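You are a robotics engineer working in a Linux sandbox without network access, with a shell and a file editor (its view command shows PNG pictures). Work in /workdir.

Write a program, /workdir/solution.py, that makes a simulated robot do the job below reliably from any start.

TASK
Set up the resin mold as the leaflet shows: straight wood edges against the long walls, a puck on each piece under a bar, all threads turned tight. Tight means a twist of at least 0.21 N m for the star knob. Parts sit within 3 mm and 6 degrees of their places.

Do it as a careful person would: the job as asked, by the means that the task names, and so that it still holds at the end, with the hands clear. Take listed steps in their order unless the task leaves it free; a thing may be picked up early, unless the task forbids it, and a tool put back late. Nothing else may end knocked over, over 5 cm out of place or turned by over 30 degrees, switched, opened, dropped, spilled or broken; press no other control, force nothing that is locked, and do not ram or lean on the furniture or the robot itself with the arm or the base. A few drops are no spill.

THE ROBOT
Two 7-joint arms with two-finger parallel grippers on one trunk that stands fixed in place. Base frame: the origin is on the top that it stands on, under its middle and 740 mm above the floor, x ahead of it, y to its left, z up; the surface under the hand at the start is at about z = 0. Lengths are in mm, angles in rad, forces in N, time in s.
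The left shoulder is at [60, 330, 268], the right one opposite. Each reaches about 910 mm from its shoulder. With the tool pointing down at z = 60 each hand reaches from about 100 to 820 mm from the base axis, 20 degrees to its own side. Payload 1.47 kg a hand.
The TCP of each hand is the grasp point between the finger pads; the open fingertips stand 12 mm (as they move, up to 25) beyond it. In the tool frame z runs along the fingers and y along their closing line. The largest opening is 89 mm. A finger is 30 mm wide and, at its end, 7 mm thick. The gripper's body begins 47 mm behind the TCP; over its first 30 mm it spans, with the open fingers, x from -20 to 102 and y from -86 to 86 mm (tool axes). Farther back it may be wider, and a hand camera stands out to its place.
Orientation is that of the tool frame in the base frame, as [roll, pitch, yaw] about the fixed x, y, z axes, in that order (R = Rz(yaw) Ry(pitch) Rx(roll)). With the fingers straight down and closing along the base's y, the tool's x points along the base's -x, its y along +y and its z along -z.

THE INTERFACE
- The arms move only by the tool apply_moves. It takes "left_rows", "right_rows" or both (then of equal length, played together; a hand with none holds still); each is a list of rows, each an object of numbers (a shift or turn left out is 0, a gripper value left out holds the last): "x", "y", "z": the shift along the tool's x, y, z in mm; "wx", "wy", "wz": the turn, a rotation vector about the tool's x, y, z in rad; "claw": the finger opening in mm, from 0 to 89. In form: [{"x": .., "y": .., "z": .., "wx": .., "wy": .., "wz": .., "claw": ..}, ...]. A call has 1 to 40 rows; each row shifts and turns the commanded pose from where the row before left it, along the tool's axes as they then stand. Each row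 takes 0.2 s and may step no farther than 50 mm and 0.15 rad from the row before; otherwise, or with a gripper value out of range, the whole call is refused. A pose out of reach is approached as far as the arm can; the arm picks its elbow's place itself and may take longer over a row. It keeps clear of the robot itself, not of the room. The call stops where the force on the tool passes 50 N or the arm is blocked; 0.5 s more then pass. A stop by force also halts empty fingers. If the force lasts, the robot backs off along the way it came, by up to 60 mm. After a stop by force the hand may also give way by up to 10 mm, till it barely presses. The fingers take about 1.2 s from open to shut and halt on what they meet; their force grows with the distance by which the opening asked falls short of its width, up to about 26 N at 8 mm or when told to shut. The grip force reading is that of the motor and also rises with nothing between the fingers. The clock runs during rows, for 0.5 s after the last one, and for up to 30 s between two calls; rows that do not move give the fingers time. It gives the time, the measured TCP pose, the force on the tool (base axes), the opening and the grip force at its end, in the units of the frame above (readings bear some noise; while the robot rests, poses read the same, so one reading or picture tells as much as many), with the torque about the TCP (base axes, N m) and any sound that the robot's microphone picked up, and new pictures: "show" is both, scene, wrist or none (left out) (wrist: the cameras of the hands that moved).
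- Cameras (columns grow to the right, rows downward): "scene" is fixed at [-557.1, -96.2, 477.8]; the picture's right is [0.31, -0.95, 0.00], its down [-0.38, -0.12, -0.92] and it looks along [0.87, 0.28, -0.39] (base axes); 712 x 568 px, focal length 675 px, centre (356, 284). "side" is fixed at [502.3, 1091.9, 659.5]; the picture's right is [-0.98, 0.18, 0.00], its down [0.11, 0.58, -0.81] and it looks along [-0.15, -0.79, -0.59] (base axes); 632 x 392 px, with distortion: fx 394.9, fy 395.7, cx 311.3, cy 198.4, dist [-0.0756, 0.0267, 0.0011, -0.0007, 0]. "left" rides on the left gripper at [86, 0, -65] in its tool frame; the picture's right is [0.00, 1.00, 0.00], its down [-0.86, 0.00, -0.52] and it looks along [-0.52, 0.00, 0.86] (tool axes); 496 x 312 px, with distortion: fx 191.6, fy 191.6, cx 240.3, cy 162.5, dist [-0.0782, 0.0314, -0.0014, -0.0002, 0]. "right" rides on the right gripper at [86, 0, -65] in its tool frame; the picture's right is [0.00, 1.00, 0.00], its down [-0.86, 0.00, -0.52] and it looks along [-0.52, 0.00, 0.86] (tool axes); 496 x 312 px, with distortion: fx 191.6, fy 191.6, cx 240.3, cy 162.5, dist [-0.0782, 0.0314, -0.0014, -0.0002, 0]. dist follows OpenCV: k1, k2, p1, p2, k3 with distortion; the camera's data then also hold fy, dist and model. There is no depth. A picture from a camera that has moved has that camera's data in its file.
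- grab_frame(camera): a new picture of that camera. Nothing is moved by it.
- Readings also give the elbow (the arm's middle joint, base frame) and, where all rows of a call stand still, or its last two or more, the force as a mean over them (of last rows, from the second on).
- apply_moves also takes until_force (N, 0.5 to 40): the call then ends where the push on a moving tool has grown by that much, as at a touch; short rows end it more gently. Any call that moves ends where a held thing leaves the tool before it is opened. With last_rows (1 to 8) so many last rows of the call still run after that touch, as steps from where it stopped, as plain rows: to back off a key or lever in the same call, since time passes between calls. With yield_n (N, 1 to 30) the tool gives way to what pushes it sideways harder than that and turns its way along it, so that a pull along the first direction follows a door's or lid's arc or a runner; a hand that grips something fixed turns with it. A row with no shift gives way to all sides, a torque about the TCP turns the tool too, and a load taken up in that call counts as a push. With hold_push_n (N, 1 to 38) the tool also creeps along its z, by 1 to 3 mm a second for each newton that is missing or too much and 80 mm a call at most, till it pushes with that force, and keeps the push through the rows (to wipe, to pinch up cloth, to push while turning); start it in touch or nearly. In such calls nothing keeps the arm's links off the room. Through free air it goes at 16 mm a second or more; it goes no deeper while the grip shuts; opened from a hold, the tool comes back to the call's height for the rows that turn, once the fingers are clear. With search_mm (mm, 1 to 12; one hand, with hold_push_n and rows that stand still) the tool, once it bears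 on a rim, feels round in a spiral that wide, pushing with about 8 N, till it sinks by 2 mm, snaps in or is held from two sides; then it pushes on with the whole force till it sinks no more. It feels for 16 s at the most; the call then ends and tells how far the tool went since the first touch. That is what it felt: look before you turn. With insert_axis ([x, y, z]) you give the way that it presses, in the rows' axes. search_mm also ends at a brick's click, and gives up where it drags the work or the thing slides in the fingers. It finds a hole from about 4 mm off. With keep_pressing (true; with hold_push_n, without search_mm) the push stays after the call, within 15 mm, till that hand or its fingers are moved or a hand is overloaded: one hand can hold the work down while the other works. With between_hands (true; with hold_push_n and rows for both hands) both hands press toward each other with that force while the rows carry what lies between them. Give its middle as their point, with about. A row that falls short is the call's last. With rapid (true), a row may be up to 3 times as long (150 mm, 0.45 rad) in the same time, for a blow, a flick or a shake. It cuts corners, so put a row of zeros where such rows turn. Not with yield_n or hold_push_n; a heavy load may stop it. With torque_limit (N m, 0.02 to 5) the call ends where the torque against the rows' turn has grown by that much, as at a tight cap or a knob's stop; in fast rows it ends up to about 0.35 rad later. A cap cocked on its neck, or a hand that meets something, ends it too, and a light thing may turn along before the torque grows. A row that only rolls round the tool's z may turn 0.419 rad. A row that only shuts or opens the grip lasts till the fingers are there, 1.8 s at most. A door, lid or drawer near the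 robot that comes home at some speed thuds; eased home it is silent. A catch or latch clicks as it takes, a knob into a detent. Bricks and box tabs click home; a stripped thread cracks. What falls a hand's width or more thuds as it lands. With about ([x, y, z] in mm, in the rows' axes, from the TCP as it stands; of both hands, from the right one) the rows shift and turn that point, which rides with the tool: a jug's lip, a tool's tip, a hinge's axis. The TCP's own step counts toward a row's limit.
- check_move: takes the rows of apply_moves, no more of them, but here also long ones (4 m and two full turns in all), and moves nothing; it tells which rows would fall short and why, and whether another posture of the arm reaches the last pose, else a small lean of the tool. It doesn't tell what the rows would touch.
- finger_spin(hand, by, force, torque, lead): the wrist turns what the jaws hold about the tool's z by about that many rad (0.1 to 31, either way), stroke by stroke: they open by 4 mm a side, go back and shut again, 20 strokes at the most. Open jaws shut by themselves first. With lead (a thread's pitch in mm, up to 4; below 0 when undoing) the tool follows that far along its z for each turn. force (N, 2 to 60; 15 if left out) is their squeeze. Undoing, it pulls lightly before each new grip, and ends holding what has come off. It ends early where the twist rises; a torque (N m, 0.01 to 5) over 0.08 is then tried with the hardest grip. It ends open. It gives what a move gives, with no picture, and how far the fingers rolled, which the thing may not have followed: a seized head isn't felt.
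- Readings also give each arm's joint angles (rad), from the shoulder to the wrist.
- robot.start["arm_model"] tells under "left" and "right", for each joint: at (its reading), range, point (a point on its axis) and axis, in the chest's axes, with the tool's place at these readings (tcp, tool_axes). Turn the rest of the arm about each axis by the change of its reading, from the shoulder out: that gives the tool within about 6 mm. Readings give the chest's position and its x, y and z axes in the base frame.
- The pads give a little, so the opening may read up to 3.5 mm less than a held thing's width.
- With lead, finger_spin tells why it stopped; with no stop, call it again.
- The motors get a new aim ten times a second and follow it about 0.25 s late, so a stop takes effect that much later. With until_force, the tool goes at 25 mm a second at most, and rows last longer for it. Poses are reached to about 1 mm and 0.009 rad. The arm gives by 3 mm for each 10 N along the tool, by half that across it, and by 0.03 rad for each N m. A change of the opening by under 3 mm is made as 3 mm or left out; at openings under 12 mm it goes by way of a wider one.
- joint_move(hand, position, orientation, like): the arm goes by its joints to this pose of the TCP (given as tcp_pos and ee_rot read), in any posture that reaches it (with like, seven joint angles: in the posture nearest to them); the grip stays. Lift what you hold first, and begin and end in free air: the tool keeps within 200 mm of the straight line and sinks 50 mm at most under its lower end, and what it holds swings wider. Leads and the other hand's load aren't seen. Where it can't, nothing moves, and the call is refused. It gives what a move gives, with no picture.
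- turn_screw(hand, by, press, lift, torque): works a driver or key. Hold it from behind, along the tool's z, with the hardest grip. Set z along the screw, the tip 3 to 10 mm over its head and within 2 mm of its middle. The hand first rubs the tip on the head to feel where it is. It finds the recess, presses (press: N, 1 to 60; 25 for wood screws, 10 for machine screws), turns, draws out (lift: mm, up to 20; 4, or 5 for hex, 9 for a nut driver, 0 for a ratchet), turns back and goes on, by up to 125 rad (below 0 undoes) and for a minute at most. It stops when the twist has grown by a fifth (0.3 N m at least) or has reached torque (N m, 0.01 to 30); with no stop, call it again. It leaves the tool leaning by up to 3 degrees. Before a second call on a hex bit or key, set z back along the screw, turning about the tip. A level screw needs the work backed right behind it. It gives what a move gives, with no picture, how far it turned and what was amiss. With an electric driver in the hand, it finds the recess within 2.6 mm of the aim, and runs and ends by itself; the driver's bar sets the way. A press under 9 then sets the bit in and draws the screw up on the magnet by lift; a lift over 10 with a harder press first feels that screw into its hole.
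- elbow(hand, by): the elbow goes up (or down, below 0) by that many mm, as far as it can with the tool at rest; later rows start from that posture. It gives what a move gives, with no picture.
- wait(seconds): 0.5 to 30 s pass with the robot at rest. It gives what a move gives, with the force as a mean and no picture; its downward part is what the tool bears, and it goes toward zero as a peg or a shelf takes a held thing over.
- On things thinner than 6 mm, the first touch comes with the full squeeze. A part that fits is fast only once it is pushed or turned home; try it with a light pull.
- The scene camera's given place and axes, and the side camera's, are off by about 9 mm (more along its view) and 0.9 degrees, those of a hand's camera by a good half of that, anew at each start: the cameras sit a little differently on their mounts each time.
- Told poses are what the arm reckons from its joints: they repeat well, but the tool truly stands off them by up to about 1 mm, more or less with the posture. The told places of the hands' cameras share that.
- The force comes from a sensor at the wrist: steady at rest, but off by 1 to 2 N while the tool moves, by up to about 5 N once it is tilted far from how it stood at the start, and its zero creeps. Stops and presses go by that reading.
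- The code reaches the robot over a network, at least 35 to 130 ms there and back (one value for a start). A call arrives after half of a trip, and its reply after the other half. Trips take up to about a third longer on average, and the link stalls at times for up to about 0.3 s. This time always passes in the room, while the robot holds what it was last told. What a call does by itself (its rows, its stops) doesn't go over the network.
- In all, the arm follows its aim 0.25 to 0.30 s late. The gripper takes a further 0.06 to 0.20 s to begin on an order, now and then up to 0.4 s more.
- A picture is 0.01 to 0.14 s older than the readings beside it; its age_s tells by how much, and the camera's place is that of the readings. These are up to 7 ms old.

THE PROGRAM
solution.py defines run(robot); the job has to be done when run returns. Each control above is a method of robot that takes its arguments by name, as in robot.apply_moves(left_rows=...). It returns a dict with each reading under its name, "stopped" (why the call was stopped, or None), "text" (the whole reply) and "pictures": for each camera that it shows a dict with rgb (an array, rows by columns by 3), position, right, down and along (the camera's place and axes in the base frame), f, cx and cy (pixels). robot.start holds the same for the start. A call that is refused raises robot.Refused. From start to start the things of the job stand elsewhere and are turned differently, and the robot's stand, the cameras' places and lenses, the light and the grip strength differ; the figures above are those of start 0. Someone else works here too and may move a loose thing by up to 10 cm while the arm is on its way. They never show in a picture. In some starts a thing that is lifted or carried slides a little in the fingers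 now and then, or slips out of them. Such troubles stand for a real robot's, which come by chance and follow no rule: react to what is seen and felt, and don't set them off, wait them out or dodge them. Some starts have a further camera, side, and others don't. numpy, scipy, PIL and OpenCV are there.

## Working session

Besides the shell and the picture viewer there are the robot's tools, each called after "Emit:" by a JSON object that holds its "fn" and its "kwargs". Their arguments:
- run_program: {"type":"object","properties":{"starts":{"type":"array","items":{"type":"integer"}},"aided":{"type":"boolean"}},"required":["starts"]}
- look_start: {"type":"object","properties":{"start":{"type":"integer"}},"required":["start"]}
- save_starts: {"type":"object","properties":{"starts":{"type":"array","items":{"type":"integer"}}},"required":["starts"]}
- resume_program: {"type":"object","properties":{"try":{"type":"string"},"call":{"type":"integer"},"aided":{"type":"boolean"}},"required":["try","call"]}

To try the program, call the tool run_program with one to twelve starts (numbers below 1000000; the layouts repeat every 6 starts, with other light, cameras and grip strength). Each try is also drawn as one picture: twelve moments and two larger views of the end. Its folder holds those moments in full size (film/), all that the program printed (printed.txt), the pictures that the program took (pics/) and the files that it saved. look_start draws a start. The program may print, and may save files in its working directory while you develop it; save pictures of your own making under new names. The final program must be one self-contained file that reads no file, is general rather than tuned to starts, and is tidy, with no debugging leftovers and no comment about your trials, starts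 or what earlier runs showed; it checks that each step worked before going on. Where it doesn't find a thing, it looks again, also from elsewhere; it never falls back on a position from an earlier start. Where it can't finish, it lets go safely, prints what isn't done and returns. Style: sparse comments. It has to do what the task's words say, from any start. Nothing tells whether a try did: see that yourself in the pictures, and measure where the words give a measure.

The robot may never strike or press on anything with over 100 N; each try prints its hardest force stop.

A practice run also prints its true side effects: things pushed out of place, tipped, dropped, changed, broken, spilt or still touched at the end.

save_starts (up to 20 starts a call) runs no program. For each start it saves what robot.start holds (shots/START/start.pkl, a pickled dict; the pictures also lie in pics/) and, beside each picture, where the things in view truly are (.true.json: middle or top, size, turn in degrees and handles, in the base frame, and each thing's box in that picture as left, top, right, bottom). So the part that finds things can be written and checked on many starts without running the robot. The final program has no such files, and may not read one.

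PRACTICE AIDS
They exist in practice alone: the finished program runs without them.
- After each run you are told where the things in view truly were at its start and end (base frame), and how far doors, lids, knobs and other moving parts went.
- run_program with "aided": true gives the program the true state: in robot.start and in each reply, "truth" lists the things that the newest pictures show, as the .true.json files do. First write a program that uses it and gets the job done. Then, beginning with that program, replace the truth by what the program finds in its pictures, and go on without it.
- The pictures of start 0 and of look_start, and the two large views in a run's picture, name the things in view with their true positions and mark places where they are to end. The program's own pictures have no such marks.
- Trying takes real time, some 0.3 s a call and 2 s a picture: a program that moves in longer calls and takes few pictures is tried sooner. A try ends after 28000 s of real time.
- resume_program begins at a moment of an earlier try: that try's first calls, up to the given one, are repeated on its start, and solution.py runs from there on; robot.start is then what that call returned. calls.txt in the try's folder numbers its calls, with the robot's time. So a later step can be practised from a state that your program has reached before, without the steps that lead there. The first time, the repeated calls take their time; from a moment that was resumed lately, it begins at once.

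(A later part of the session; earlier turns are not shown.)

```bash
cd /workdir && sed -n 441,863p src/m6_job.py
```

```text
                    if total < (best[0] if best else np.inf):
                        best = total, arm, grasp, take, leave
        return best

    def push_plan(self, kind, parts, slots):
        """A way to push one of the parts along the table to where a hand has room to take it."""
        world, hand_gap, shifts = self.world, self.active.hand_gap, []
        turns = np.linspace(0, 2 * np.pi, 4 if kind.ways else 16, endpoint=False)
        for part, turn, length in itertools.product(parts, turns, (30, 60, 90)):
            heading = yaw_of(part.pose) + turn
            shift = length * rz(heading)[:, 0]
            P = apply(part.pose, kind.skin[:400]) + np.linspace(0, 1, 9)[:, None, None] * shift
            room = np.minimum(world.distance(P, (part,)), world.lookup(world.inset, P, 0)).min(1)
            if room.min() > min(room[0], 6) - 4:
                futile = sum(norm(p - part.pose[:3, 3]) < 15 and way @ unit(shift) > 0.85 for p, way in part.pushed)
                gain = min(room[-1], 30) + min(world.body_distance(P[-1]).min(), 90) / 2 - 40 * futile
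                shifts.append((gain, part, heading, shift))
        plans = []
        for gain, part, heading, shift in sorted(shifts, key=lambda s: -s[0]):
            options, stroke = [], shift + (PUSH_GAP - 10) * unit(shift)
            for (cost, grip), arm in itertools.product(pushes(part, heading), self.arms):
                way = [at(*stroke * t) @ part.pose @ grip for t in (0, 0.25, 0.5, 0.75, 1)]
                if min(hand_gap(T, 0, (part,)) for T in way) > 2:
                    stop = self.stop(arm, kind, grip, part.pose, 0, part, (part,), [way[-1], raised(way[-1], HOVER)])
                    options += [(cost + stop.cost - gain / 5, arm, grip, stop, stroke)] if stop else []
            if options:
                plans.append(min(options, key=lambda o: o[0]))
                if self.onward_cost(part, at(*shift) @ part.pose, slots) < np.inf:
                    return plans[-1]
            if len(plans) == 6:
                break
        return min(plans, key=lambda o: o[0], default=None)

    # Handling

    def confirm(self, part, view):
        """Measures a loose part anew; anything unexpected is trouble."""
        kind = part.kind
        T, count = slide_pose([view], kind, part.pose, (8, 4, 2, 2))
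        part.sure = count >= 10 and borne_out(view, kind, T, count)
        if not part.sure:
            raise Trouble(f"the {kind.name} is not where it was")
        part.pose = T
        return T

    def approach(self, arm, grip, opening, stop, later=()):
        """Brings the hand close over a loose part, with the opening given; returns the grip's pose on the part."""
        part = stop.thing
        turn = inv(part.pose) @ stop.pose
        self.go(arm, stop.track, later)
        if arm.opening < OPEN - 4:
            arm.claw(OPEN)
        view = arm.look()
        with arm.at_risk(stop.track[0]):
            T = self.confirm(part, view) @ turn @ grip
        if right_way_round([view], part.kind, part.pose) is not part.pose:
            part.pose = part.pose @ at(yaw=np.pi)
            raise Trouble(f"the {part.kind.name} lies the other way round")
        arm.claw(opening)
        with arm.at_risk(stop.track[0]):
            if not arm.reaches(above(T, 50), T):
                raise Trouble(f"the {arm.name} hand does not get down to the {part.kind.name}")
            arm.glide(above(T, 50), above(T, 36))
        return T

    def take(self, arm, grasp, stop, later):
        part = stop.thing
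        turn = inv(part.pose) @ stop.pose
        self.approach(arm, grasp.pose, grasp.opening, stop, later)
        with arm.at_risk(stop.track[0]):
            T = self.confirm(part, arm.look()) @ turn @ grasp.pose
            if arm.hand_gap(T, grasp.opening, (part,)) < 0:
                raise Trouble(f"there is no room for the fingers beside the {part.kind.name}")
            part.sure = False
            arm.glide(above(T, 28), T, size=4, until_force=6)
            arm.claw(0)
            if not -4.5 < arm.opening - grasp.width < 2.5:
                raise Trouble(f"the {part.kind.name} was not gripped")
        part.pose, part.sure = part.pose @ turn, True
        arm.held, arm.in_hand, arm.grip = part, inv(grasp.pose), arm.opening
        self.way_back = grasp, Stop(0, part.pose, stop.track, None)
        arm.glide(raised(T, 10), raised(T, clearing(part.kind, part.pose, T)), size=(5, 25))

    def push(self, arm, grip, stop, stroke):
        part = stop.thing
        T = self.approach(arm, grip, 0, stop)
        part.sure = False
        part.pushed.append((part.pose[:3, 3], unit(stroke)))
        with arm.at_risk(stop.track[0]):
            arm.glide(T, size=4, until_force=6)
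            part.pose = at(*stroke) @ part.pose
            arm.glide(at(*stroke) @ T, size=4, until_force=10)
            arm.glide(at(*-8 * unit(stroke)) @ arm.aim)
            arm.rise()
            arm.claw(OPEN)

    def measure_held(self, arm, view):
        """Corrects the held part's pose in the hand: slightly, unless the picture shows that it slid.

        Returns the count of matching points.
        """
        kind, expected = arm.held.kind, view.tool @ arm.in_hand
        turns = np.r_[1, 1, 1, np.full(3, bool(kind.ways))]
        axes = expected if abs(arm.in_hand[1, 2]) < 0.7 else expected @ frame(kind.rest(Y)[:3, :3], kind.centre)
        firm, loose = turns * [0.5, 0.4, 0.3, 0.002, 0.002, 0.004], turns * [3, 0.5, 3, 0.004, 0.05, 0.008]
        T, count = fit_pose([view], kind, expected, firm, (3, 2, 2), "all", axes)
        slid, more = fit_pose([view], kind, expected, loose, (12, 6, 3, 2), "all", axes)
        log("held", between(expected, T), count, between(expected, slid), more)
        moved = more > 1.3 * count + 3 and (kind.ways or norm(between(expected, slid)) > 2)
        arm.in_hand = inv(view.tool) @ (slid if moved else T)
        return max(count, more)

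    def measure_mold(self, view, guesses=()):
        """Refits the base and the walls and bars that sit loosely on it, also from guesses at a new place.

        Tells whether the picture bears the result out.
        """
        world = self.world
        walls = [p for p in world.parts if p.kind in (LONG, CROSS, BAR) and p.slot is not None]

        def fit(base, slack, reaches):
            def model(y):
                T = base @ twist(y[:6])
                poses = [T @ p.slot @ at(dx, dy, 0, turn) for p, (dx, dy, turn) in zip(walls, y[6:].reshape(-1, 3))]
                return [(view, view.pose, pose) for pose in (T, *poses)]

            sigma = [slack, slack, 0.5, 0.001, 0.001, 0.01 * slack] + [0.4, 0.4, 0.005] * len(walls)
            return (base, *robust_fit(model, len(sigma), [BASE] + [p.kind for p in walls], sigma, reaches, "top"))

        fits = [fit(world.base, 1, (6, 3, 2))] + [fit(T, 8, (12, 8, 4, 2)) for T in guesses]
        base, x, spread, count = max(fits, key=lambda f: f[3])
        log("base", between(world.base, base @ twist(x[:6])), count, spread[:2], *[f[3] for f in fits[:len(guesses) * 9]])
        if count < 40 or spread[:2].max() > 0.93:
            return False
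        world.move_base(base @ at(x[0], x[1], 0, x[5]))
        for wall, (dx, dy, turn) in zip(walls, x[6:].reshape(-1, 3)):
            wall.pose = world.base @ wall.slot @ at(dx, dy, 0, turn)
        return True

    def place_of(self, kind, slot):
        """Where a slot is now; cross walls and wood go by the long walls."""
        T = self.world.base @ slot
        if kind not in (CROSS, *WOOD):
            return T
        ends = [apply(p.pose @ inv(p.slot), np.array([slot[0, 3], p.slot[1, 3], 0]))
                for p in self.world.parts if p.kind is LONG]
        left, right = sorted(apply(inv(self.world.base), np.array(ends)).tolist(), key=lambda p: -p[1])
        x, y, _ = np.add(left, right) / 2
        return self.world.base @ at(x, y, 0, (right[0] - left[0]) / 136) @ at(-slot[0, 3]) @ slot

    def set_down(self, arm, grasp, stop):
        """Sets the held part down where the stop says, off the mold's slots."""
        part = arm.held
        self.go(arm, stop.track)
        self.measure_held(arm, arm.look())
        T = stop.pose @ inv(arm.in_hand)
        with arm.at_risk(stop.track[0]):
            if not arm.reaches(raised(T, 12), T):
                raise Trouble(f"the {arm.name} hand does not get down with the {part.kind.name}")
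            arm.move(raised(T, 16), size=5, until_force=6)
            if self.lower(arm, T) > 25:
                raise Trouble(f"something is in the way of the {part.kind.name}")
        part.pose, arm.held = stop.pose, None
        arm.claw(grasp.opening)
        self.confirm(part, self.step_back(arm, part))

    def fit(self, arm, grasp, stop):
        """Lowers the held part into its slot; where it does not go in, feels round for the place."""
        part, slot = arm.held, stop.thing
        kind, offset = part.kind, inv(self.world.base @ slot) @ stop.pose
        entry, screwing = ENTRY[kind] - stop.pose[2, 3], kind is KNOB
        postures = [*stop.track, *(sweep(stop.track[-1]) if screwing else ())]
        self.go(arm, postures)
        matches = []
        for attempt, nudge in enumerate([(0, 0), (0, 0), *circle(1.2, 6), *circle(2.2, 8)]):
            view = arm.look()
            matches.append(self.measure_held(arm, view))
            if attempt > 1 and kind.ways and matches[-1] < 0.6 * matches[1]:
                raise Trouble(f"the {kind.name} has turned in the fingers")
            if not self.measure_mold(view) and not attempt:
                self.find_mold(arm)
                self.go(arm, postures)
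            goal = self.place_of(kind, slot) @ offset
            T = goal @ at(*nudge) @ inv(arm.in_hand)
            log("off", between(raised(T, arm.pose[2, 3] - T[2, 3]), arm.pose))
            with arm.at_risk(stop.track[0]):
                if not attempt and not arm.reaches(raised(T, entry + 12), T):
                    raise Trouble(f"the {arm.name} hand does not get down with the {kind.name}")
            arm.move(raised(T, entry + 12), raised(T, entry + 4), size=(5, 2), until_force=6)
            if attempt:
                if self.lower(arm, raised(T, THREAD * screwing)) < (3.5 if screwing else 10):
                    break
                arm.glide(raised(arm.aim, T[2, 3] + entry + 12 - arm.aim[2, 3]), size=8)
        else:
            raise Trouble(f"the {kind.name} did not go in")
        part.pose, part.slot, arm.held = goal, slot, None
        if screwing:
            self.tighten(arm)
        else:
            arm.claw(grasp.width + 5)
        self.inspect(arm, part, kind not in WOOD)

    def step_back(self, arm, part):
        """Rises from a part that was let go, and looks at it."""
        arm.glide(raised(arm.aim, 10), raised(arm.aim, clearing(part.kind, part.pose, arm.aim)), size=(5, 25))
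        return arm.look()

    def inspect(self, arm, part, finished):
        """Measures whether a part that was let go on the mold sits where it should."""
        kind, view = part.kind, self.step_back(arm, part)
        self.measure_mold(view)
        place, turns = self.place_of(kind, part.slot), bool(kind.ways)
        guess = place if finished else part.pose
        T, count = fit_pose([view], kind, guess, [2, 2, 0, 0, 0, 0.03 * turns], (6, 3, 2))
        high = between(guess, fit_pose([view], kind, guess, [1, 1, 3, 0, 0.03, 0.03 * turns], (6, 3, 2), "all")[0])
        off = between(place, T)
        log("free z", high)
        log("left at", off, count, np.array(shares(view, kind, T)))
        part.sure = kind is KNOB or borne_out(view, kind, T, count)
        if not part.sure:
            raise Trouble(f"the {kind.name} is not where it was left")
        # Studs and grooves set the place of the rest, provided that they are down.
        aside = norm(off[:2]) if kind is PUCK else off[1] if kind in WOOD else 0
        error = max(aside, high[2] + abs(high[4]) * kind.half[0] / 2 - 1.5) - 0.4 * part.misfits
        part.done = finished and error < 1.8
        part.pose = place if part.done else T
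        if finished and not part.done:
            part.misfits += 1
            log("misfit", error)
            if kind not in (KNOB, *WOOD):
                part.slot = None

    def lower(self, arm, T):
        """Goes down as long as a light push gets it further; tells how far above T it ends."""
        for force in (5, 8, 10):
            drop = arm.aim[2, 3] - T[2, 3]
            marks = [max(drop - 8, 6), 6, -6] if drop > 6 else [-6]
            arm.move(*[raised(arm.aim, h - drop) for h in marks], size=(1.2, 4, 1.5)[-len(marks):], until_force=force)
            left = arm.pose[2, 3] - T[2, 3]
            log("left", left)
            if left < 2 or left > drop - 0.6 or (left < 10 and force > 5):
                break
        return left

    def finish(self, part):
        """Presses a piece of wood against its wall, or takes hold of a knob again to tighten it."""
        kind, mold = part.kind, [p for p in self.world.parts if p.slot is not None]
        place = self.place_of(kind, part.slot)
        options = [(cost + (arm is not self.active), arm, grip, self.stop(arm, kind, grip, place, OPEN, part, mold))
                   for arm in self.arms for cost, grip in finishing_grips(kind)]
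        options = [(cost + stop.cost, arm, grip, stop) for cost, arm, grip, stop in options if stop]
        if not options:
            raise Trouble(f"no hand gets to the {kind.name} on the mold")
        arm, grip, stop = min(options, key=lambda o: o[0])[1:]
        postures = [*stop.track, *(sweep(stop.track[-1]) if kind is KNOB else ())]
        self.go(arm, postures)
        arm.claw(OPEN if kind in WOOD else 45)
        if not self.measure_mold(arm.look()):
            self.find_mold(arm)
            self.go(arm, postures)
        place = self.place_of(kind, part.slot)
        T = place @ grip
        with arm.at_risk(stop.track[0]):
            if kind is KNOB:
                self.retighten(arm, T)
            else:
                part.sure = False
                self.pinch(arm, T, between(place, part.pose)[1] * place[:3, 1], kind)
        self.inspect(arm, part, True)

    def pinch(self, arm, T, gap, kind):
        """Sets one finger behind a piece of wood and one outside its wall, and shuts the gap between the two."""
        span = 2 * kind.half[1] + 2 * LONG.half[1]
        start = at(*unit(gap) * max(0, norm(gap) + 3 - (OPEN - span) / 2)) @ T
        arm.glide(raised(start, 55))
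        arm.glide(start, size=4, until_force=6)
        arm.move(T, size=2, until_force=10)
        arm.claw(0)
        log("pinch", arm.opening - span)
        if not -4.5 < arm.opening - span < 1:
            raise Trouble(f"the {kind.name} does not lie against its wall")
        arm.claw(span + 6)

    def retighten(self, arm, T):
        arm.glide(raised(T, 30))
        arm.glide(T, size=4, until_force=6)
        arm.read(arm.call("finger_spin", hand=arm.name, by=-2, lead=-1.0))
        arm.claw(0)
        self.tighten(arm)

    def tighten(self, arm):
        """Runs the knob down in long strokes of the wrist, then turns it tight."""
        step, way = np.pi / 8, arm.chain.sign[6]
        for _ in range(int(2.5 * THREAD)):
            count = int((2.5 - way * arm.q[6]) / step)
            if count > 0 and arm.rows([{"wz": step}] * count, torque_limit=0.1)["stopped"]:
                break
            count = int((2.5 + way * arm.q[6]) / step) // 2 * 2
            arm.rows([{"claw": 40.0}, {"z": count / 16}] + [{"wz": -step}] * count + [{"claw": 0.0}, {}])
            log("stroke", arm.pose[:3, 3], arm.q[6], arm.opening)
        for torque in TORQUES:
            reply = arm.read(arm.call("finger_spin", hand=arm.name, by=12, torque=torque, lead=1.0))
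            log("spin", arm.pose[:3, 3], reply["stopped"], reply.get("fingers rolled"))
            if "torque asked" in str(reply["stopped"]):
                return
        raise Trouble("the star knob did not get tight")

    def advance(self, kind, slots):
        """Moves one part of the kind onward; those that lie astray come first."""
        parts = [p for p in self.world.parts if p.kind is kind and not p.done]
        for part in parts:
            if not part.sure:
                self.retrieve(part, slots)
            if part.slot is not None:
                return self.finish(part)
        astray = [p for p in parts if p.pose[2, 3] > 5 or not upright(p.pose)]
        groups = [group for group in (astray, [p for p in parts if p not in astray]) if group]
        for group in groups:
            self.ways_in = {}
            plan = self.direct_plan(kind, group, slots)
            if not plan and any(self.ways_in.values()):
                plan = self.fetch_plan(kind, group, slots)
            if plan:
                arm, grasp, take, leave = plan[1:]
                log(kind.name, arm.name, take.pose[:2, 3].round(), "->", leave.pose[:2, 3].round(), "slot" if leave.thing is not None else "spot", round(grasp.cost, 1), round(take.cost, 1), round(leave.cost, 1), take.track[-1], leave.track[-1], *[grasp.up, grasp.then, grasp.pose[:3, 2], grasp.pose[:3, 3]] * (not grasp.fits))
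                self.take(arm, grasp, take, leave.track[[0, -1]])
                return (self.set_down if leave.thing is None else self.fit)(arm, grasp, leave)
        plan = any(self.ways_in.values()) and self.push_plan(kind, parts, slots)
        if plan:
            log("push plan", plan[0], plan[1].name, plan[3].pose[:2, 3], plan[4][:2], plan[3].track[-1])
            return self.push(*plan[1:])
        for arm in self.arms:
            arm.shunned.clear()
        for part in parts:
            part.sure = False
        raise Trouble(f"no hand can bring a {kind.name} to its place")

    def retrieve(self, part, slots):
        """Seeks a part all over the table. Wood that lies in its compartment is left there."""
        self.seek(part, 30)
        if not part.sure:
            raise Trouble(f"a {part.kind.name} was not found")
        for slot in slots if part.kind in WOOD else ():
            off = between(self.place_of(part.kind, slot), part.pose)
            if (abs(off - [0, 11, 0, 0, 0, 0]) < [5, 14, 5, 0.2, 0.1, 0.15]).all():
                part.slot = slot

    def find_mold(self, arm=None):
        """Seeks the mold about its last place. For an arm that is about to work on it, a new place is trouble."""
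        world, was = self.world, self.world.base
        view = self.look_at(was[:3, 3], 330, arm and [arm])
        found = detect([view], BASE, (was[:2, 3] - 290, was[:2, 3] + 290), lambda P: P[..., 2] < 0, "solid")
        self.measure_mold(view, [was] + [T @ at(yaw=np.pi * (T[:2, 0] @ was[:2, 0] < 0)) for _, T in found[:1]])
        if arm and norm(between(was, world.base) * [1, 1, 1, 0, 0, 100]) > 4:
            raise Trouble("the base was moved")

    def recover(self, kind):
        """Puts back what is held, lifts the hand clear, and checks on the mold and on other parts near the hand."""
        arm = self.active
        if arm.held:
            arm.rise()
            self.set_down(arm, *self.way_back)
        near = arm.pose[:2, 3]
        arm.claw(min(OPEN, arm.opening + 5))
        arm.rise()
        arm.claw(OPEN)
        self.find_mold()
        view = self.look_at(near)
        neighbours = [p for p in self.world.parts if p.sure and p.slot is None and norm(p.pose[:2, 3] - near) < 220]
        for part in neighbours:
            seen, matching = shares(view, part.kind, part.pose)
            part.sure = seen < 0.5 or matching > 0.7
        for part in neighbours:
            if not part.sure and part.kind is not kind:
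                self.seek(part, 1)

    def open_slots(self, slots):
        return [s for s in slots if not any(p.slot is s and p.done for p in self.world.parts)]

    def work(self):
        troubled = False
        for kind, slots in STEPS:
            for arm in self.arms:
                arm.shunned.clear()
            for _ in range(4 * len(slots) + 8):
                if not self.open_slots(slots):
                    break
                try:
                    if troubled:
                        self.recover(kind)
                    troubled = False
                    log("@")
                    self.advance(kind, self.open_slots(slots))
                except FAULTS as trouble:
                    log("trouble", trouble)
                    print(f"Trying again: {trouble}")
                    troubled = True
            if self.open_slots(slots):
                raise Trouble(f"a {kind.name} could not be fitted")

    def let_go(self):
        """Sets down what is still held, right where it is, and takes the hand clear."""
        arm = self.active
        if arm.held:
            arm.move(raised(arm.aim, -arm.held.kind.span(arm.aim @ arm.in_hand)[0] - 5), size=4, until_force=5)
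            arm.held = None
        arm.claw(min(OPEN, arm.opening + 5))
        arm.rise()


def run(robot):
    job = Job(robot)
    try:
        job.survey()
        job.work()
    except FAULTS as trouble:
        print(f"Stopped: {trouble}")
    try:
        job.let_go()
    except Trouble as trouble:
        print(f"The hand may not be clear: {trouble}")
    missing = [f"{len(job.open_slots(slots))} x {kind.name}" for kind, slots in STEPS if job.open_slots(slots)]
    print("Not done: " + ", ".join(missing) if missing else "The mold is set up.")
```

```bash
cd /workdir && ls runs/037_start104 | head -20; ls runs/037_start104/film; ls runs/037_start104/pics | tail -40; cat runs/037_start104/printed.txt; cat tools/sheet.py
```

```text
calls.txt
film
film.png
pics
printed.txt
solution.py
00_0s.png
01_55s.png
02_100s.png
03_153s.png
04_219s.png
05_308s.png
06_482s.png
07_669s.png
08_873s.png
09_1035s.png
10_1213s.png
11_1376s.png
488_left.json
488_left.png
493_left.json
493_left.png
498_left.json
498_left.png
501_left.json
501_left.png
525_left.json
525_left.png
528_left.json
528_left.png
532_left.json
532_left.png
537_left.json
537_left.png
540_left.json
540_left.png
564_left.json
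564_left.png
569_right.json
569_right.png
573_right.json
573_right.png
578_right.json
578_right.png
581_right.json
581_right.png
607_right.json
607_right.png
613_right.json
613_right.png
617_right.json
617_right.png
625_right.json
625_right.png
628_right.json
628_right.png
654_right.json
654_right.png
The mold is set up.
import sys,glob,cv2,numpy as np
# sheet.py RUN cols scale n1 n2 a:b -> view/a.png from a plain run's pics/
d=glob.glob(f'/workdir/runs/{sys.argv[1]}*')[0]; cols,sc=int(sys.argv[2]),float(sys.argv[3])
F={int(f.split('/')[-1].split('_')[0]):f for f in glob.glob(d+'/pics/*_left.png')+glob.glob(d+'/pics/*_right.png')}
N=[]
for a in sys.argv[4:]:
    lo,hi=(list(map(int,a.split(':')))*2)[:2]; N+=[n for n in sorted(F) if lo<=n<=hi]
ims=[]
for n in N:
    im=cv2.resize(cv2.imread(F[n]),None,fx=sc,fy=sc,interpolation=cv2.INTER_CUBIC if sc>1 else cv2.INTER_AREA); cv2.putText(im,F[n].split('/')[-1][:-4],(4,14),0,.5,(0,255,255),1); ims.append(im)
ims+=[0*ims[0]]*(-len(ims)%cols)
cv2.imwrite('/workdir/view/a.png',np.vstack([np.hstack(ims[i:i+cols]) for i in range(0,len(ims),cols)]))
```

```bash
cd /workdir && cat src/m5_arm.py
```

```text
# ---------------------------------------------------------------- arms

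AXES = ("x", "y", "z", "wx", "wy", "wz")
SWEEP = np.array([1, 1, 0.7, 0.7, 0.5, 0.5, 0.2])  # how far each joint moves the arm
HOVER = 105.0  # height of a carried part's underside, and of empty fingertips
BARRED = 999.0  # cost of a posture that is not to be tried again


def tool_pose(p, yaw, tilt=0.0):
    """Fingers down, the camera toward yaw and raised by tilt."""
    return frame(rz(yaw) @ DOWN @ ry(tilt), p)


class Arm:
    def __init__(self, robot, name):
        self.robot, self.name = robot, name
        self.chain = Chain(robot.start, name)
        self.mount = np.zeros(6)
        self.bias = np.zeros(3)  # of the read position, against that told with pictures
        self.green = np.array([115.0, 140.0, 112.0])
        self.world = self.other = self.held = self.in_hand = self.grip = None
        self.shunned = []  # postures that led to trouble
        self.read(robot.start)

    def read(self, reply, expected=None):
        """Takes in the readings. The aim is an estimate of the commanded pose, from which rows count."""
        self.q = np.array(reply[f"{self.name}_joint angles"])
        self.pose = frame(Rot.from_euler("xyz", reply[f"{self.name}_ee_rot"]).as_matrix(),
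                          reply[f"{self.name}_tcp_pos"] - self.bias)
        miss = np.zeros(6) if expected is None else between(self.pose, expected)
        self.aim = self.pose @ twist(miss / 2 * (norm(miss[:3]) < 3))
        self.opening = float(np.clip(reply[f"{self.name}_gripper_width"], 0, OPEN))
        if self.held and (self.opening < self.grip - 5 or "left the tool" in str(reply["stopped"])):
            part, self.held = self.held, None
            # Now it may lie on any side.
            part.pose, part.sure = at(*self.pose[:2, 3]) @ part.kind.rest(-Z), False
            raise Trouble(f"the {part.kind.name} slipped out")
        return reply

    # Planning

    def hand_gap(self, T, opening, skip=()):
        balls = hand_balls(opening)
        P = apply(T, balls[:, :3])
        return (np.minimum(self.world.distance(P, skip), self.world.body_distance(P)) - balls[:, 3]).min()

    def outer_balls(self, wide=False):
        opening = OPEN if wide and not self.held else self.opening
        balls = hand_balls(opening)
        balls = np.r_[balls[balls[:, 3] > 9], [(0, s * (opening / 2 + 4), z, 16) for s in (1, -1) for z in (8, -15)]]
        if self.held is None:
            return balls
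        kind = self.held.kind
        r = max(kind.half[1], kind.height / 2) * 1.15
        x = np.linspace(-1, 1, 1 + int(kind.half[0] / 12)) * max(kind.half[0] - r / 2, 0) * bool(kind.ways)
        P = apply(self.in_hand, np.c_[x, 0 * x, 0 * x + kind.height / 2])
        return np.r_[balls, np.c_[P, 0 * x + r]]

    def gaps(self, Q, hand=False, other=False):
        """Clearances of the arm's links in each posture; on request also of the hand, and from the other arm."""
        balls = self.outer_balls()
        C, r = self.chain.balls(Q, balls)
        link = np.r_[self.chain.link, np.full(len(balls), 6)]
        free = (link > 0) & (hand | (link < 6))
        world = np.minimum(self.world.distance(C[:, free], (self.held,)), C[:, free, 2]) - r[free]
        gaps = [np.where(mine, world, 999) for mine in (link[free] < 6, link[free] == 6)]
        if hand:
            gaps.append(self.world.body_distance(C[:, link == 6]) - r[link == 6] + 12)
        for near, far in ((link < 2, link > 4), (link == 3, link > 5)):
            gaps.append(ball_gaps(C[:, far], r[far], C[:, near], r[near]))
        if other:
            gaps.append(ball_gaps(C, r, *self.other.chain.balls(self.other.q[None], self.other.outer_balls())))
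        return np.stack([gap.min(1) for gap in gaps], 1)

    def gap(self, Q, hand=False, other=False):
        return self.gaps(Q, hand, other).min(1)

    def apart(self, Q, others):
        """For each posture of the other arm, its least clearance from this arm in the postures Q."""
        C, r = self.chain.balls(Q, self.outer_balls(True))
        D, s = self.other.chain.balls(others, self.other.outer_balls())
        return np.array([ball_gaps(C, r, d[None], s).min() for d in D])

    def parks(self):
        """Free postures with the hand drawn in high, in the sector where the arm is now."""
        turns = np.arange(-2.6, 1.5, 0.25)
        Q = np.array([[self.chain.folded(radius, 325) + [turn, 0, 0, 0, 0, 0, np.clip(self.q[6], -1.5, 1.5)]
                       for radius in (230, 320)] for turn in turns])
        free = self.gap(Q.reshape(-1, 7), True).reshape(-1, 2) > 25
        sectors = ndimage.label(free.any(1))[0]
        x, y, _ = self.pose[:3, 3] - self.chain.shoulder
        own = sectors[np.argmin(abs(turns - self.chain.sign[0] * np.arctan2(y, x)) + 9 * (sectors == 0))]
        return Q[free & (sectors == own)[:, None]]

    def strain(self, Q):
        """Cost of postures that are cramped, near a singularity or far from the present one."""
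        weakest = np.linalg.svd(self.chain.jacobian(Q)[0], compute_uv=False)[:, -1]
        sag = self.chain.shoulder[2] + 297 - self.chain.frames(Q)[1][:, 2]
        return (3 * np.maximum(0, 0.6 - self.chain.slack(Q)) + 8 * np.maximum(0, 0.3 - weakest) + sag / 150
                + 0.3 * Q[:, 2] ** 2 + 2 * (Q[:, 5] < 0) + 5 * np.maximum(0, Q[:, 5] - 1.9)
                + 0.1 * norm(Q - self.q) + self.dread(Q))

    def intrusion(self, Q):
        """Cost of postures that leave the other arm little room to wait in; infinite where they leave none."""
        if norm(self.chain.frames(Q[-1])[3][:2] - self.other.chain.shoulder[:2]) > 480:
            return 0
        apart = self.apart(Q, self.other.parks()).max(initial=0)
        return crowding(apart) if apart > 20 else np.inf

    def dread(self, Q):
        """Cost of postures like those that led to trouble, and of others that put the hand in the same way."""
        cost, (p, R) = 0, self.chain.frames(Q)[3:]
        for q in self.shunned:
            T = self.chain.pose(q)
            alike = np.exp(-(norm(p - T[:3, 3]) / 50) ** 2 - 5 * ((R - T[:3, :3]) ** 2).sum((1, 2)))
            cost += np.where(norm(Q - q) < 0.3, BARRED, 3 * np.exp(-2 * norm(Q - q) ** 2) + 1.5 * alike)
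        return cost

    def trace(self, Q, poses):
        """The postures along straight moves through the poses, and the least clearance on the way."""
        track = [Q]
        for A, B in zip(poses, poses[1:]):
            v = between(A, B)
            for t in np.linspace(0, 1, 2 + int(norm(v[:3]) / 35 + norm(v[3:]) / 0.3))[1:]:
                track.append(self.chain.follow(track[-1], A @ twist(v * t)))
        track = np.array(track)
        gap = self.gap(track.reshape(-1, 7)).reshape(len(track), -1).min(0)
        jump = abs(np.diff(track, axis=0, prepend=Q[None])).max((0, 2))
        smooth = (self.chain.slack(track).min(0) > 0.2) & (jump < 0.45)
        arrived = norm(self.chain.frames(track[-1])[3] - poses[-1][:3, 3]) < 1
        return track, np.where(smooth & arrived, gap, -99)

    def station(self, poses, other=False):
        """The cost and track of the best posture at poses[0] for going on through the rest; infinite for none."""
        Q = self.chain.postures(poses[0])
        Q = Q[self.chain.frames(Q)[1][:, 2] > 250]
        if not len(Q) or not len(self.chain.postures(poses[-1], 40)):
            return np.inf, None
        gap = self.gap(Q, other=other)
        cost = self.strain(Q) + crowding(gap)
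        Q = Q[np.argsort(np.where(gap > 10, cost, np.inf))[:(gap > 10).sum()][:48:4]]
        if not len(Q):
            return np.inf, None
        track, gap = self.trace(Q, poses)
        cost = np.where(gap > 10, self.strain(Q) + crowding(gap), np.inf)
        return (cost.min(), track[:, cost.argmin()]) if cost.min() < BARRED else (np.inf, None)

    def route(self, goal):
        """Postures to pass through on the way to the goal, or None."""
        ends = np.array([self.q, goal])
        floor = self.gaps(ends, True, True) - 3
        tips, axes = self.chain.frames(ends)[3:]
        lowest, highest = min(*tips[:, 2], 140) - 30, max(*tips[:, 2], 400) + 60
        most_tilt, most_bend = max(axes[:, 2, 2].max() + 0.3, -0.4 if self.held else 0.5), max(*ends[:, 5], 1.9) + 0.2

        def free(Q):
            margin = (floor + 50 * norm((Q[:, None] - ends) * SWEEP)[..., None]).min(1).clip(max=15)
            p, R = self.chain.frames(Q)[3:]
            return ((self.gaps(Q, True, True) > margin).all(1) & (self.chain.slack(Q) > 0.1) & (Q[:, 5] < most_bend)
                    & (R[:, 2, 2] < most_tilt) & (p[:, 2] > lowest) & (p[:, 2] < highest))

        def passable(a, b):
            Q = np.linspace(a, b, 3 + int(26 * abs(b - a) @ SWEEP))
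            p = self.chain.frames(Q)[3]
            straight = norm(p - np.linspace(p[0], p[-1], len(p))).max() < 150
            return straight and p[:, 2].min() > min(p[0, 2], p[-1, 2]) - 35 and free(Q[1:-1]).all()

        if passable(*ends):
            return [goal]
        seeds = [ends]
        for _ in range(5):
            seeds.append(np.array([self.chain.follow(q, at(z=50) @ self.chain.pose(q)) for q in seeds[-1]]))
        seeds = np.array(seeds)
        near = np.r_[seeds[1:].reshape(-1, 7), self.samples(seeds, 100, 0.2, np.random.default_rng(0))]
        near = near[free(near)]
        return (shortest(np.r_[ends, near], passable, 60)
                or shortest(np.r_[ends, self.explore(seeds, free)], passable, 900))

    def samples(self, seeds, count, noise, rng):
        """Postures between those near the start and near the goal, and drawn-in ones."""
        t = rng.uniform(-0.1, 1.1, (count, 7)) * 0.4 + rng.uniform(0, 0.6, (count, 1))
        a, b = (seeds[rng.integers(len(seeds), size=count), k] for k in (0, 1))
        Q = a + t * (b - a)
        for q in Q[::3]:
            heading = q[0] + q[2] * np.cos(q[1])
            q[:6] = heading, *self.chain.folded(*rng.uniform((200, 260), (420, 400)))[1:6]
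        return Q + rng.normal(size=(count, 7)) * rng.uniform(0, noise, (count, 1))

    def explore(self, seeds, free):
        """Grows a tree from each end, and returns the postures along the branches where they meet."""
        rng = np.random.default_rng(1)
        trees = [([q], [0]) for q in seeds[0]]

        def grow(nodes, parents, targets):
            known = np.array(nodes)
            gap = norm((targets[:, None] - known) * SWEEP)
            start, length = gap.argmin(1), gap.min(1)
            t = np.minimum(1, np.arange(1, 15) * 0.04 / (length[:, None] + 1e-9))
            Q = known[start, None] + t[..., None] * (targets - known[start])[:, None]
            steps = np.cumprod(free(Q.reshape(-1, 7)).reshape(t.shape), 1).sum(1)
            moved = np.nonzero(steps > 1)[0]
            nodes += list(Q[moved, steps[moved] - 1])
            parents += list(start[moved])
            return len(known) + np.arange(len(moved)), moved, t[moved, steps[moved] - 1] == 1

        for turn in range(160):
            own, other = trees[turn % 2], trees[1 - turn % 2]
            fresh = grow(*own, self.samples(seeds, 20, 0.3 + turn / 40, rng))[0]
            for _ in range(4):
                if not len(fresh):
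                    break
                tips, moved, met = grow(*other, np.array(own[0])[fresh])
                fresh = fresh[moved]
                if met.any():
                    way = []
                    for (nodes, parents), i in ((own, fresh[met][0]), (other, tips[met][0])):
                        while i:
                            way += list(np.linspace(nodes[i], nodes[parents[i]], 2, endpoint=False))
                            i = parents[i]
                    return np.array(way)
        return np.zeros((0, 7))

    # Moving

    @contextmanager
    def at_risk(self, q):
        """The posture is shunned from now on, unless the block ends well."""
        self.shunned.append(q)
        yield
        self.shunned.pop()

    def call(self, control, **arguments):
        try:
            return getattr(self.robot, control)(**arguments)
        except self.robot.Refused as error:
            raise Trouble(f"{control} was refused: {error}") from error

    def rows(self, rows, **options):
        reply = self.call("apply_moves", **{f"{self.name}_rows": rows}, **options)
        expected = reduce(np.matmul, [twist([row.get(k, 0) for k in AXES]) for row in rows], self.aim)
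        self.read(reply, None if reply["stopped"] else expected)
        return reply

    def steps(self, poses, size):
        rows = []
        for A, B, step in zip((self.aim, *poses), poses, np.broadcast_to(size, len(poses))):
            v = between(A, B)
            count = max(1, int(np.ceil(max(norm(v[:3]) / step, norm(v[3:]) / 0.12))))
            v /= count
            rows += [dict(zip(AXES, [*Rot.from_rotvec(-i * v[3:]).apply(v[:3]).tolist(), *v[3:].tolist()]))
                     for i in range(count)]
        return rows

    def reaches(self, *poses):
        return "fall short" not in self.call("check_move", **{f"{self.name}_rows": self.steps(poses, 20)})["text"]

    def move(self, *poses, size=25.0, **options):
        """Goes straight through the poses, in steps of the given sizes; returns why it stopped early, or None."""
        rows = self.steps(poses, size)
        for i in range(0, len(rows), 40):
            stopped = self.rows(rows[i:i + 40], **options)["stopped"]
            if stopped:
                return stopped
        return None

    def glide(self, *poses, size=25.0, **options):
        stopped = self.move(*poses, size=size, **options)
        if stopped or norm(between(self.pose, poses[-1])[:3]) > 4:
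            raise Trouble(f"the {self.name} arm did not arrive: {stopped}")

    def rise(self):
        missing = self.world.tallest() + 20 - (self.aim @ at(z=reach_of_tips(self.opening)))[2, 3]
        if missing > 5:
            self.glide(raised(self.aim, min(10, missing / 2)), raised(self.aim, missing), size=(5, 15))

    def claw(self, opening):
        self.rows([{"claw": float(opening)}, {}])

    def travel(self, goal):
        if (goal == self.q).all():
            return
        with self.at_risk(goal):
            for _ in range(3):
                for q in self.route(goal) or ():
                    self.swing(q)
                    if abs(self.q - q).max() > 0.35:
                        break
                if norm(between(self.pose, self.chain.pose(goal)) * [1, 1, 1, 100, 100, 100]) < 5:
                    return
            raise Trouble(f"the {self.name} arm finds no free way")

    def swing(self, q, splits=2):
        """A joint move. Close to the robot itself those are refused; there the hand goes in short straight moves."""
        T = self.chain.pose(q)
        try:
            reply = self.robot.joint_move(hand=self.name, position=T[:3, 3].tolist(), like=q.tolist(),
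                                          orientation=Rot.from_matrix(T[:3, :3]).as_euler("xyz").tolist())
        except self.robot.Refused as error:
            if splits:
                self.swing((self.q + q) / 2, splits - 1)
                self.swing(q, splits - 1)
            elif self.trace(self.q[None], [self.aim, T])[1][0] > 8 and self.reaches(T):
                self.glide(T)
            else:
                raise Trouble(f"the {self.name} arm cannot go on: {error}") from error
            return
        if self.read(reply)["stopped"]:
            raise Trouble(f"the {self.name} arm was stopped: {reply['stopped']}")

    def look(self):
        view = View(self.rows([{}], show="wrist")["pictures"][self.name], self)
        self.bias += 0.3 * (self.pose - view.tool)[:3, 3]
        return view


def crowding(gap):
    return (np.maximum(0, 50 - gap) / 20) ** 2


def shortest(Q, passable, budget):
    """The shortest way from Q[0] to Q[1] over the other postures; only promising steps are checked."""
    length = norm((Q[:, None] - Q) * SWEEP)
    length = 0.3 + length + 0.15 * length ** 2
    checked = {}
    while len(checked) < budget:
        parent = dijkstra(length, indices=0, return_predecessors=True)[1]
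        if parent[1] < 0:
            break
        path = [1]
        while path[0]:
            path.insert(0, parent[path[0]])
        for i, j in zip(path, path[1:]):
            if (i, j) not in checked:
                checked[i, j] = passable(Q[i], Q[j])
            if not checked[i, j]:
                length[i, j] = length[j, i] = 0
                break
        else:
            return list(Q[path[1:]])
    return None
```

```bash
cd /workdir && python tools/sheet.py 037_start104 3 1.2 175:260 && ls runs/037_start104/pics/*.png | sed 's/.*\///' | tr '\n' ' '
```

```text
000_left.png 000_right.png 000_scene.png 000_side.png 006_left.png 010_left.png 015_right.png 017_left.png 020_right.png 022_left.png 025_right.png 028_left.png 030_left.png 033_left.png 035_left.png 040_right.png 043_right.png 045_right.png 048_right.png 051_left.png 054_left.png 058_left.png 061_left.png 064_left.png 068_left.png 072_left.png 080_left.png 083_left.png 089_left.png 092_left.png 097_left.png 103_left.png 106_left.png 113_left.png 117_left.png 121_left.png 127_left.png 130_left.png 136_left.png 139_left.png 144_left.png 149_left.png 153_left.png 158_left.png 162_left.png 166_left.png 172_left.png 175_left.png 180_left.png 185_right.png 189_right.png 196_right.png 199_right.png 205_right.png 209_right.png 217_right.png 223_right.png 227_right.png 234_right.png 237_right.png 243_right.png 248_left.png 256_left.png 259_left.png 263_left.png 269_left.png 272_left.png 277_left.png 280_left.png 288_left.png 292_left.png 296_left.png 303_left.png 310_left.png 315_left.png 319_left.png 324_left.png 327_left.png 333_left.png 336_left.png 343_left.png 346_left.png 354_left.png 357_left.png 361_left.png 367_left.png 370_left.png 377_left.png 381_left.png 385_left.png 390_left.png 394_left.png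 399_left.png 403_left.png 407_left.png 412_left.png 416_left.png 421_left.png 424_left.png 428_left.png 435_left.png 438_left.png 444_left.png 447_left.png 451_left.png 456_left.png 459_left.png 465_left.png 468_left.png 472_left.png 477_left.png 480_left.png 485_left.png 488_left.png 493_left.png 498_left.png 501_left.png 525_left.png 528_left.png 532_left.png 537_left.png 540_left.png 564_left.png 569_right.png 573_right.png 578_right.png 581_right.png 607_right.png 613_right.png 617_right.png 625_right.png 628_right.png 654_right.png 
```

View /workdir/view/a.png

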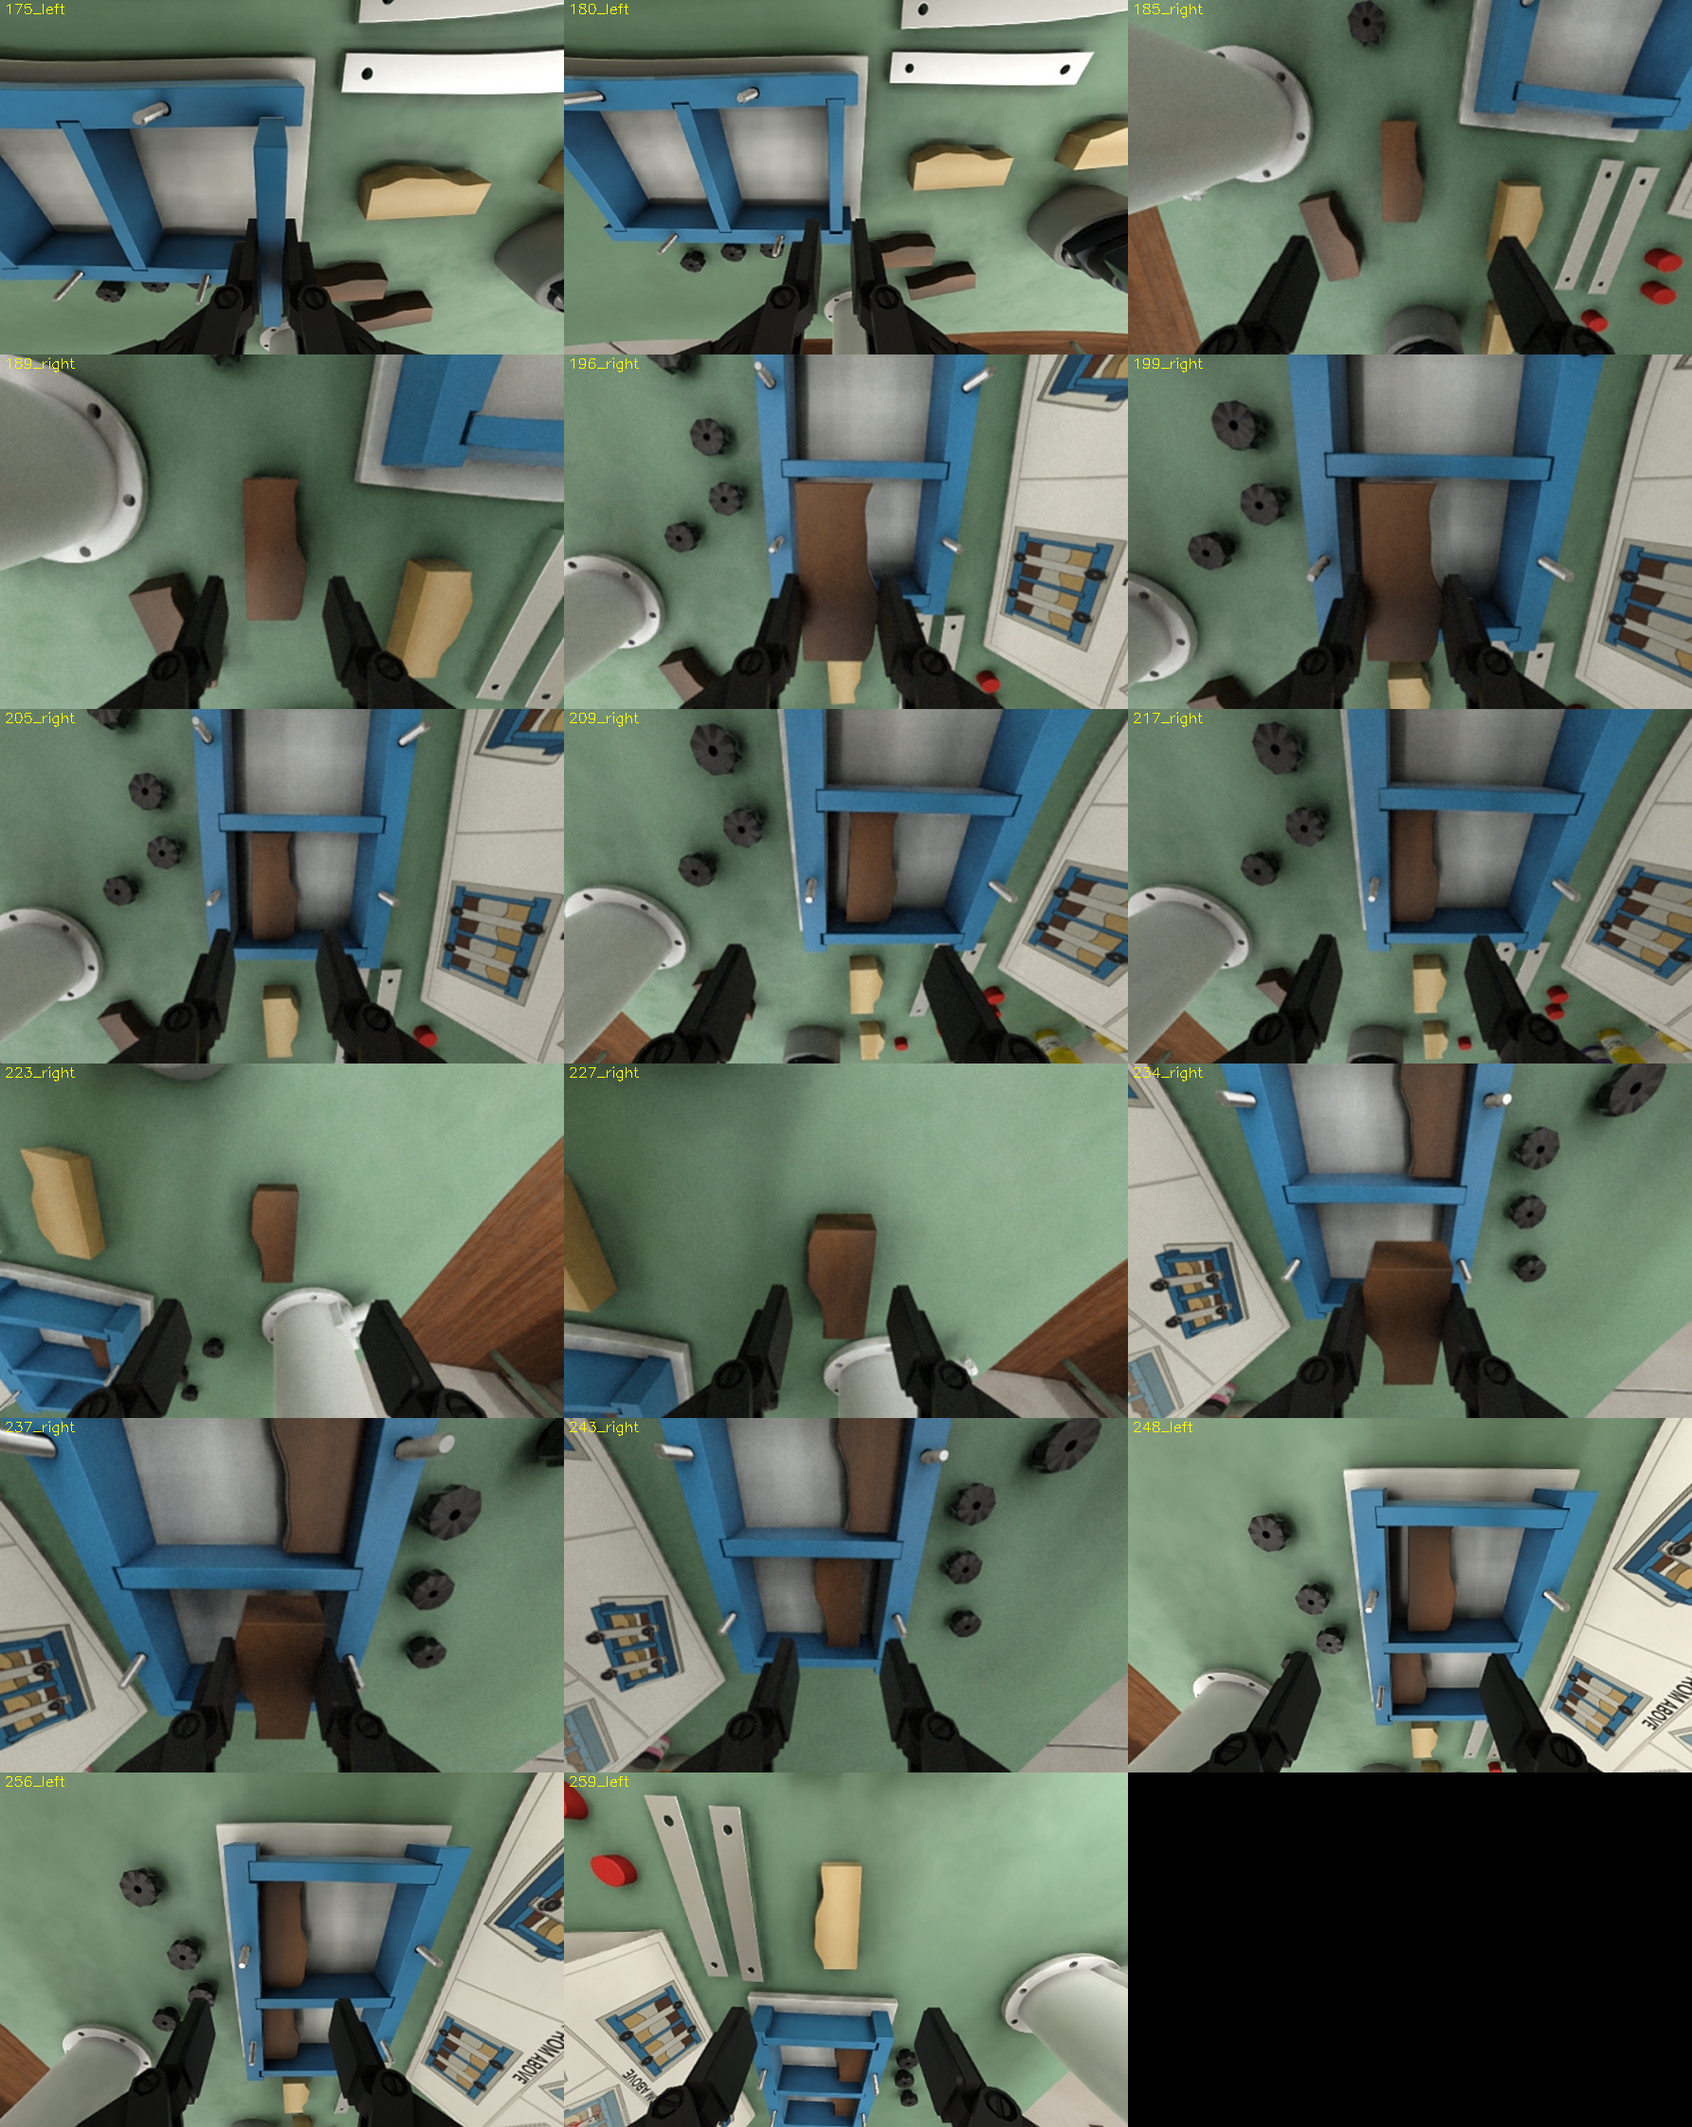

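```bash
cd /workdir && python tools/sheet.py 037_start104 3 1.3 269 292 315 346 357 367 370 390 412
```

```text
(no output)
```

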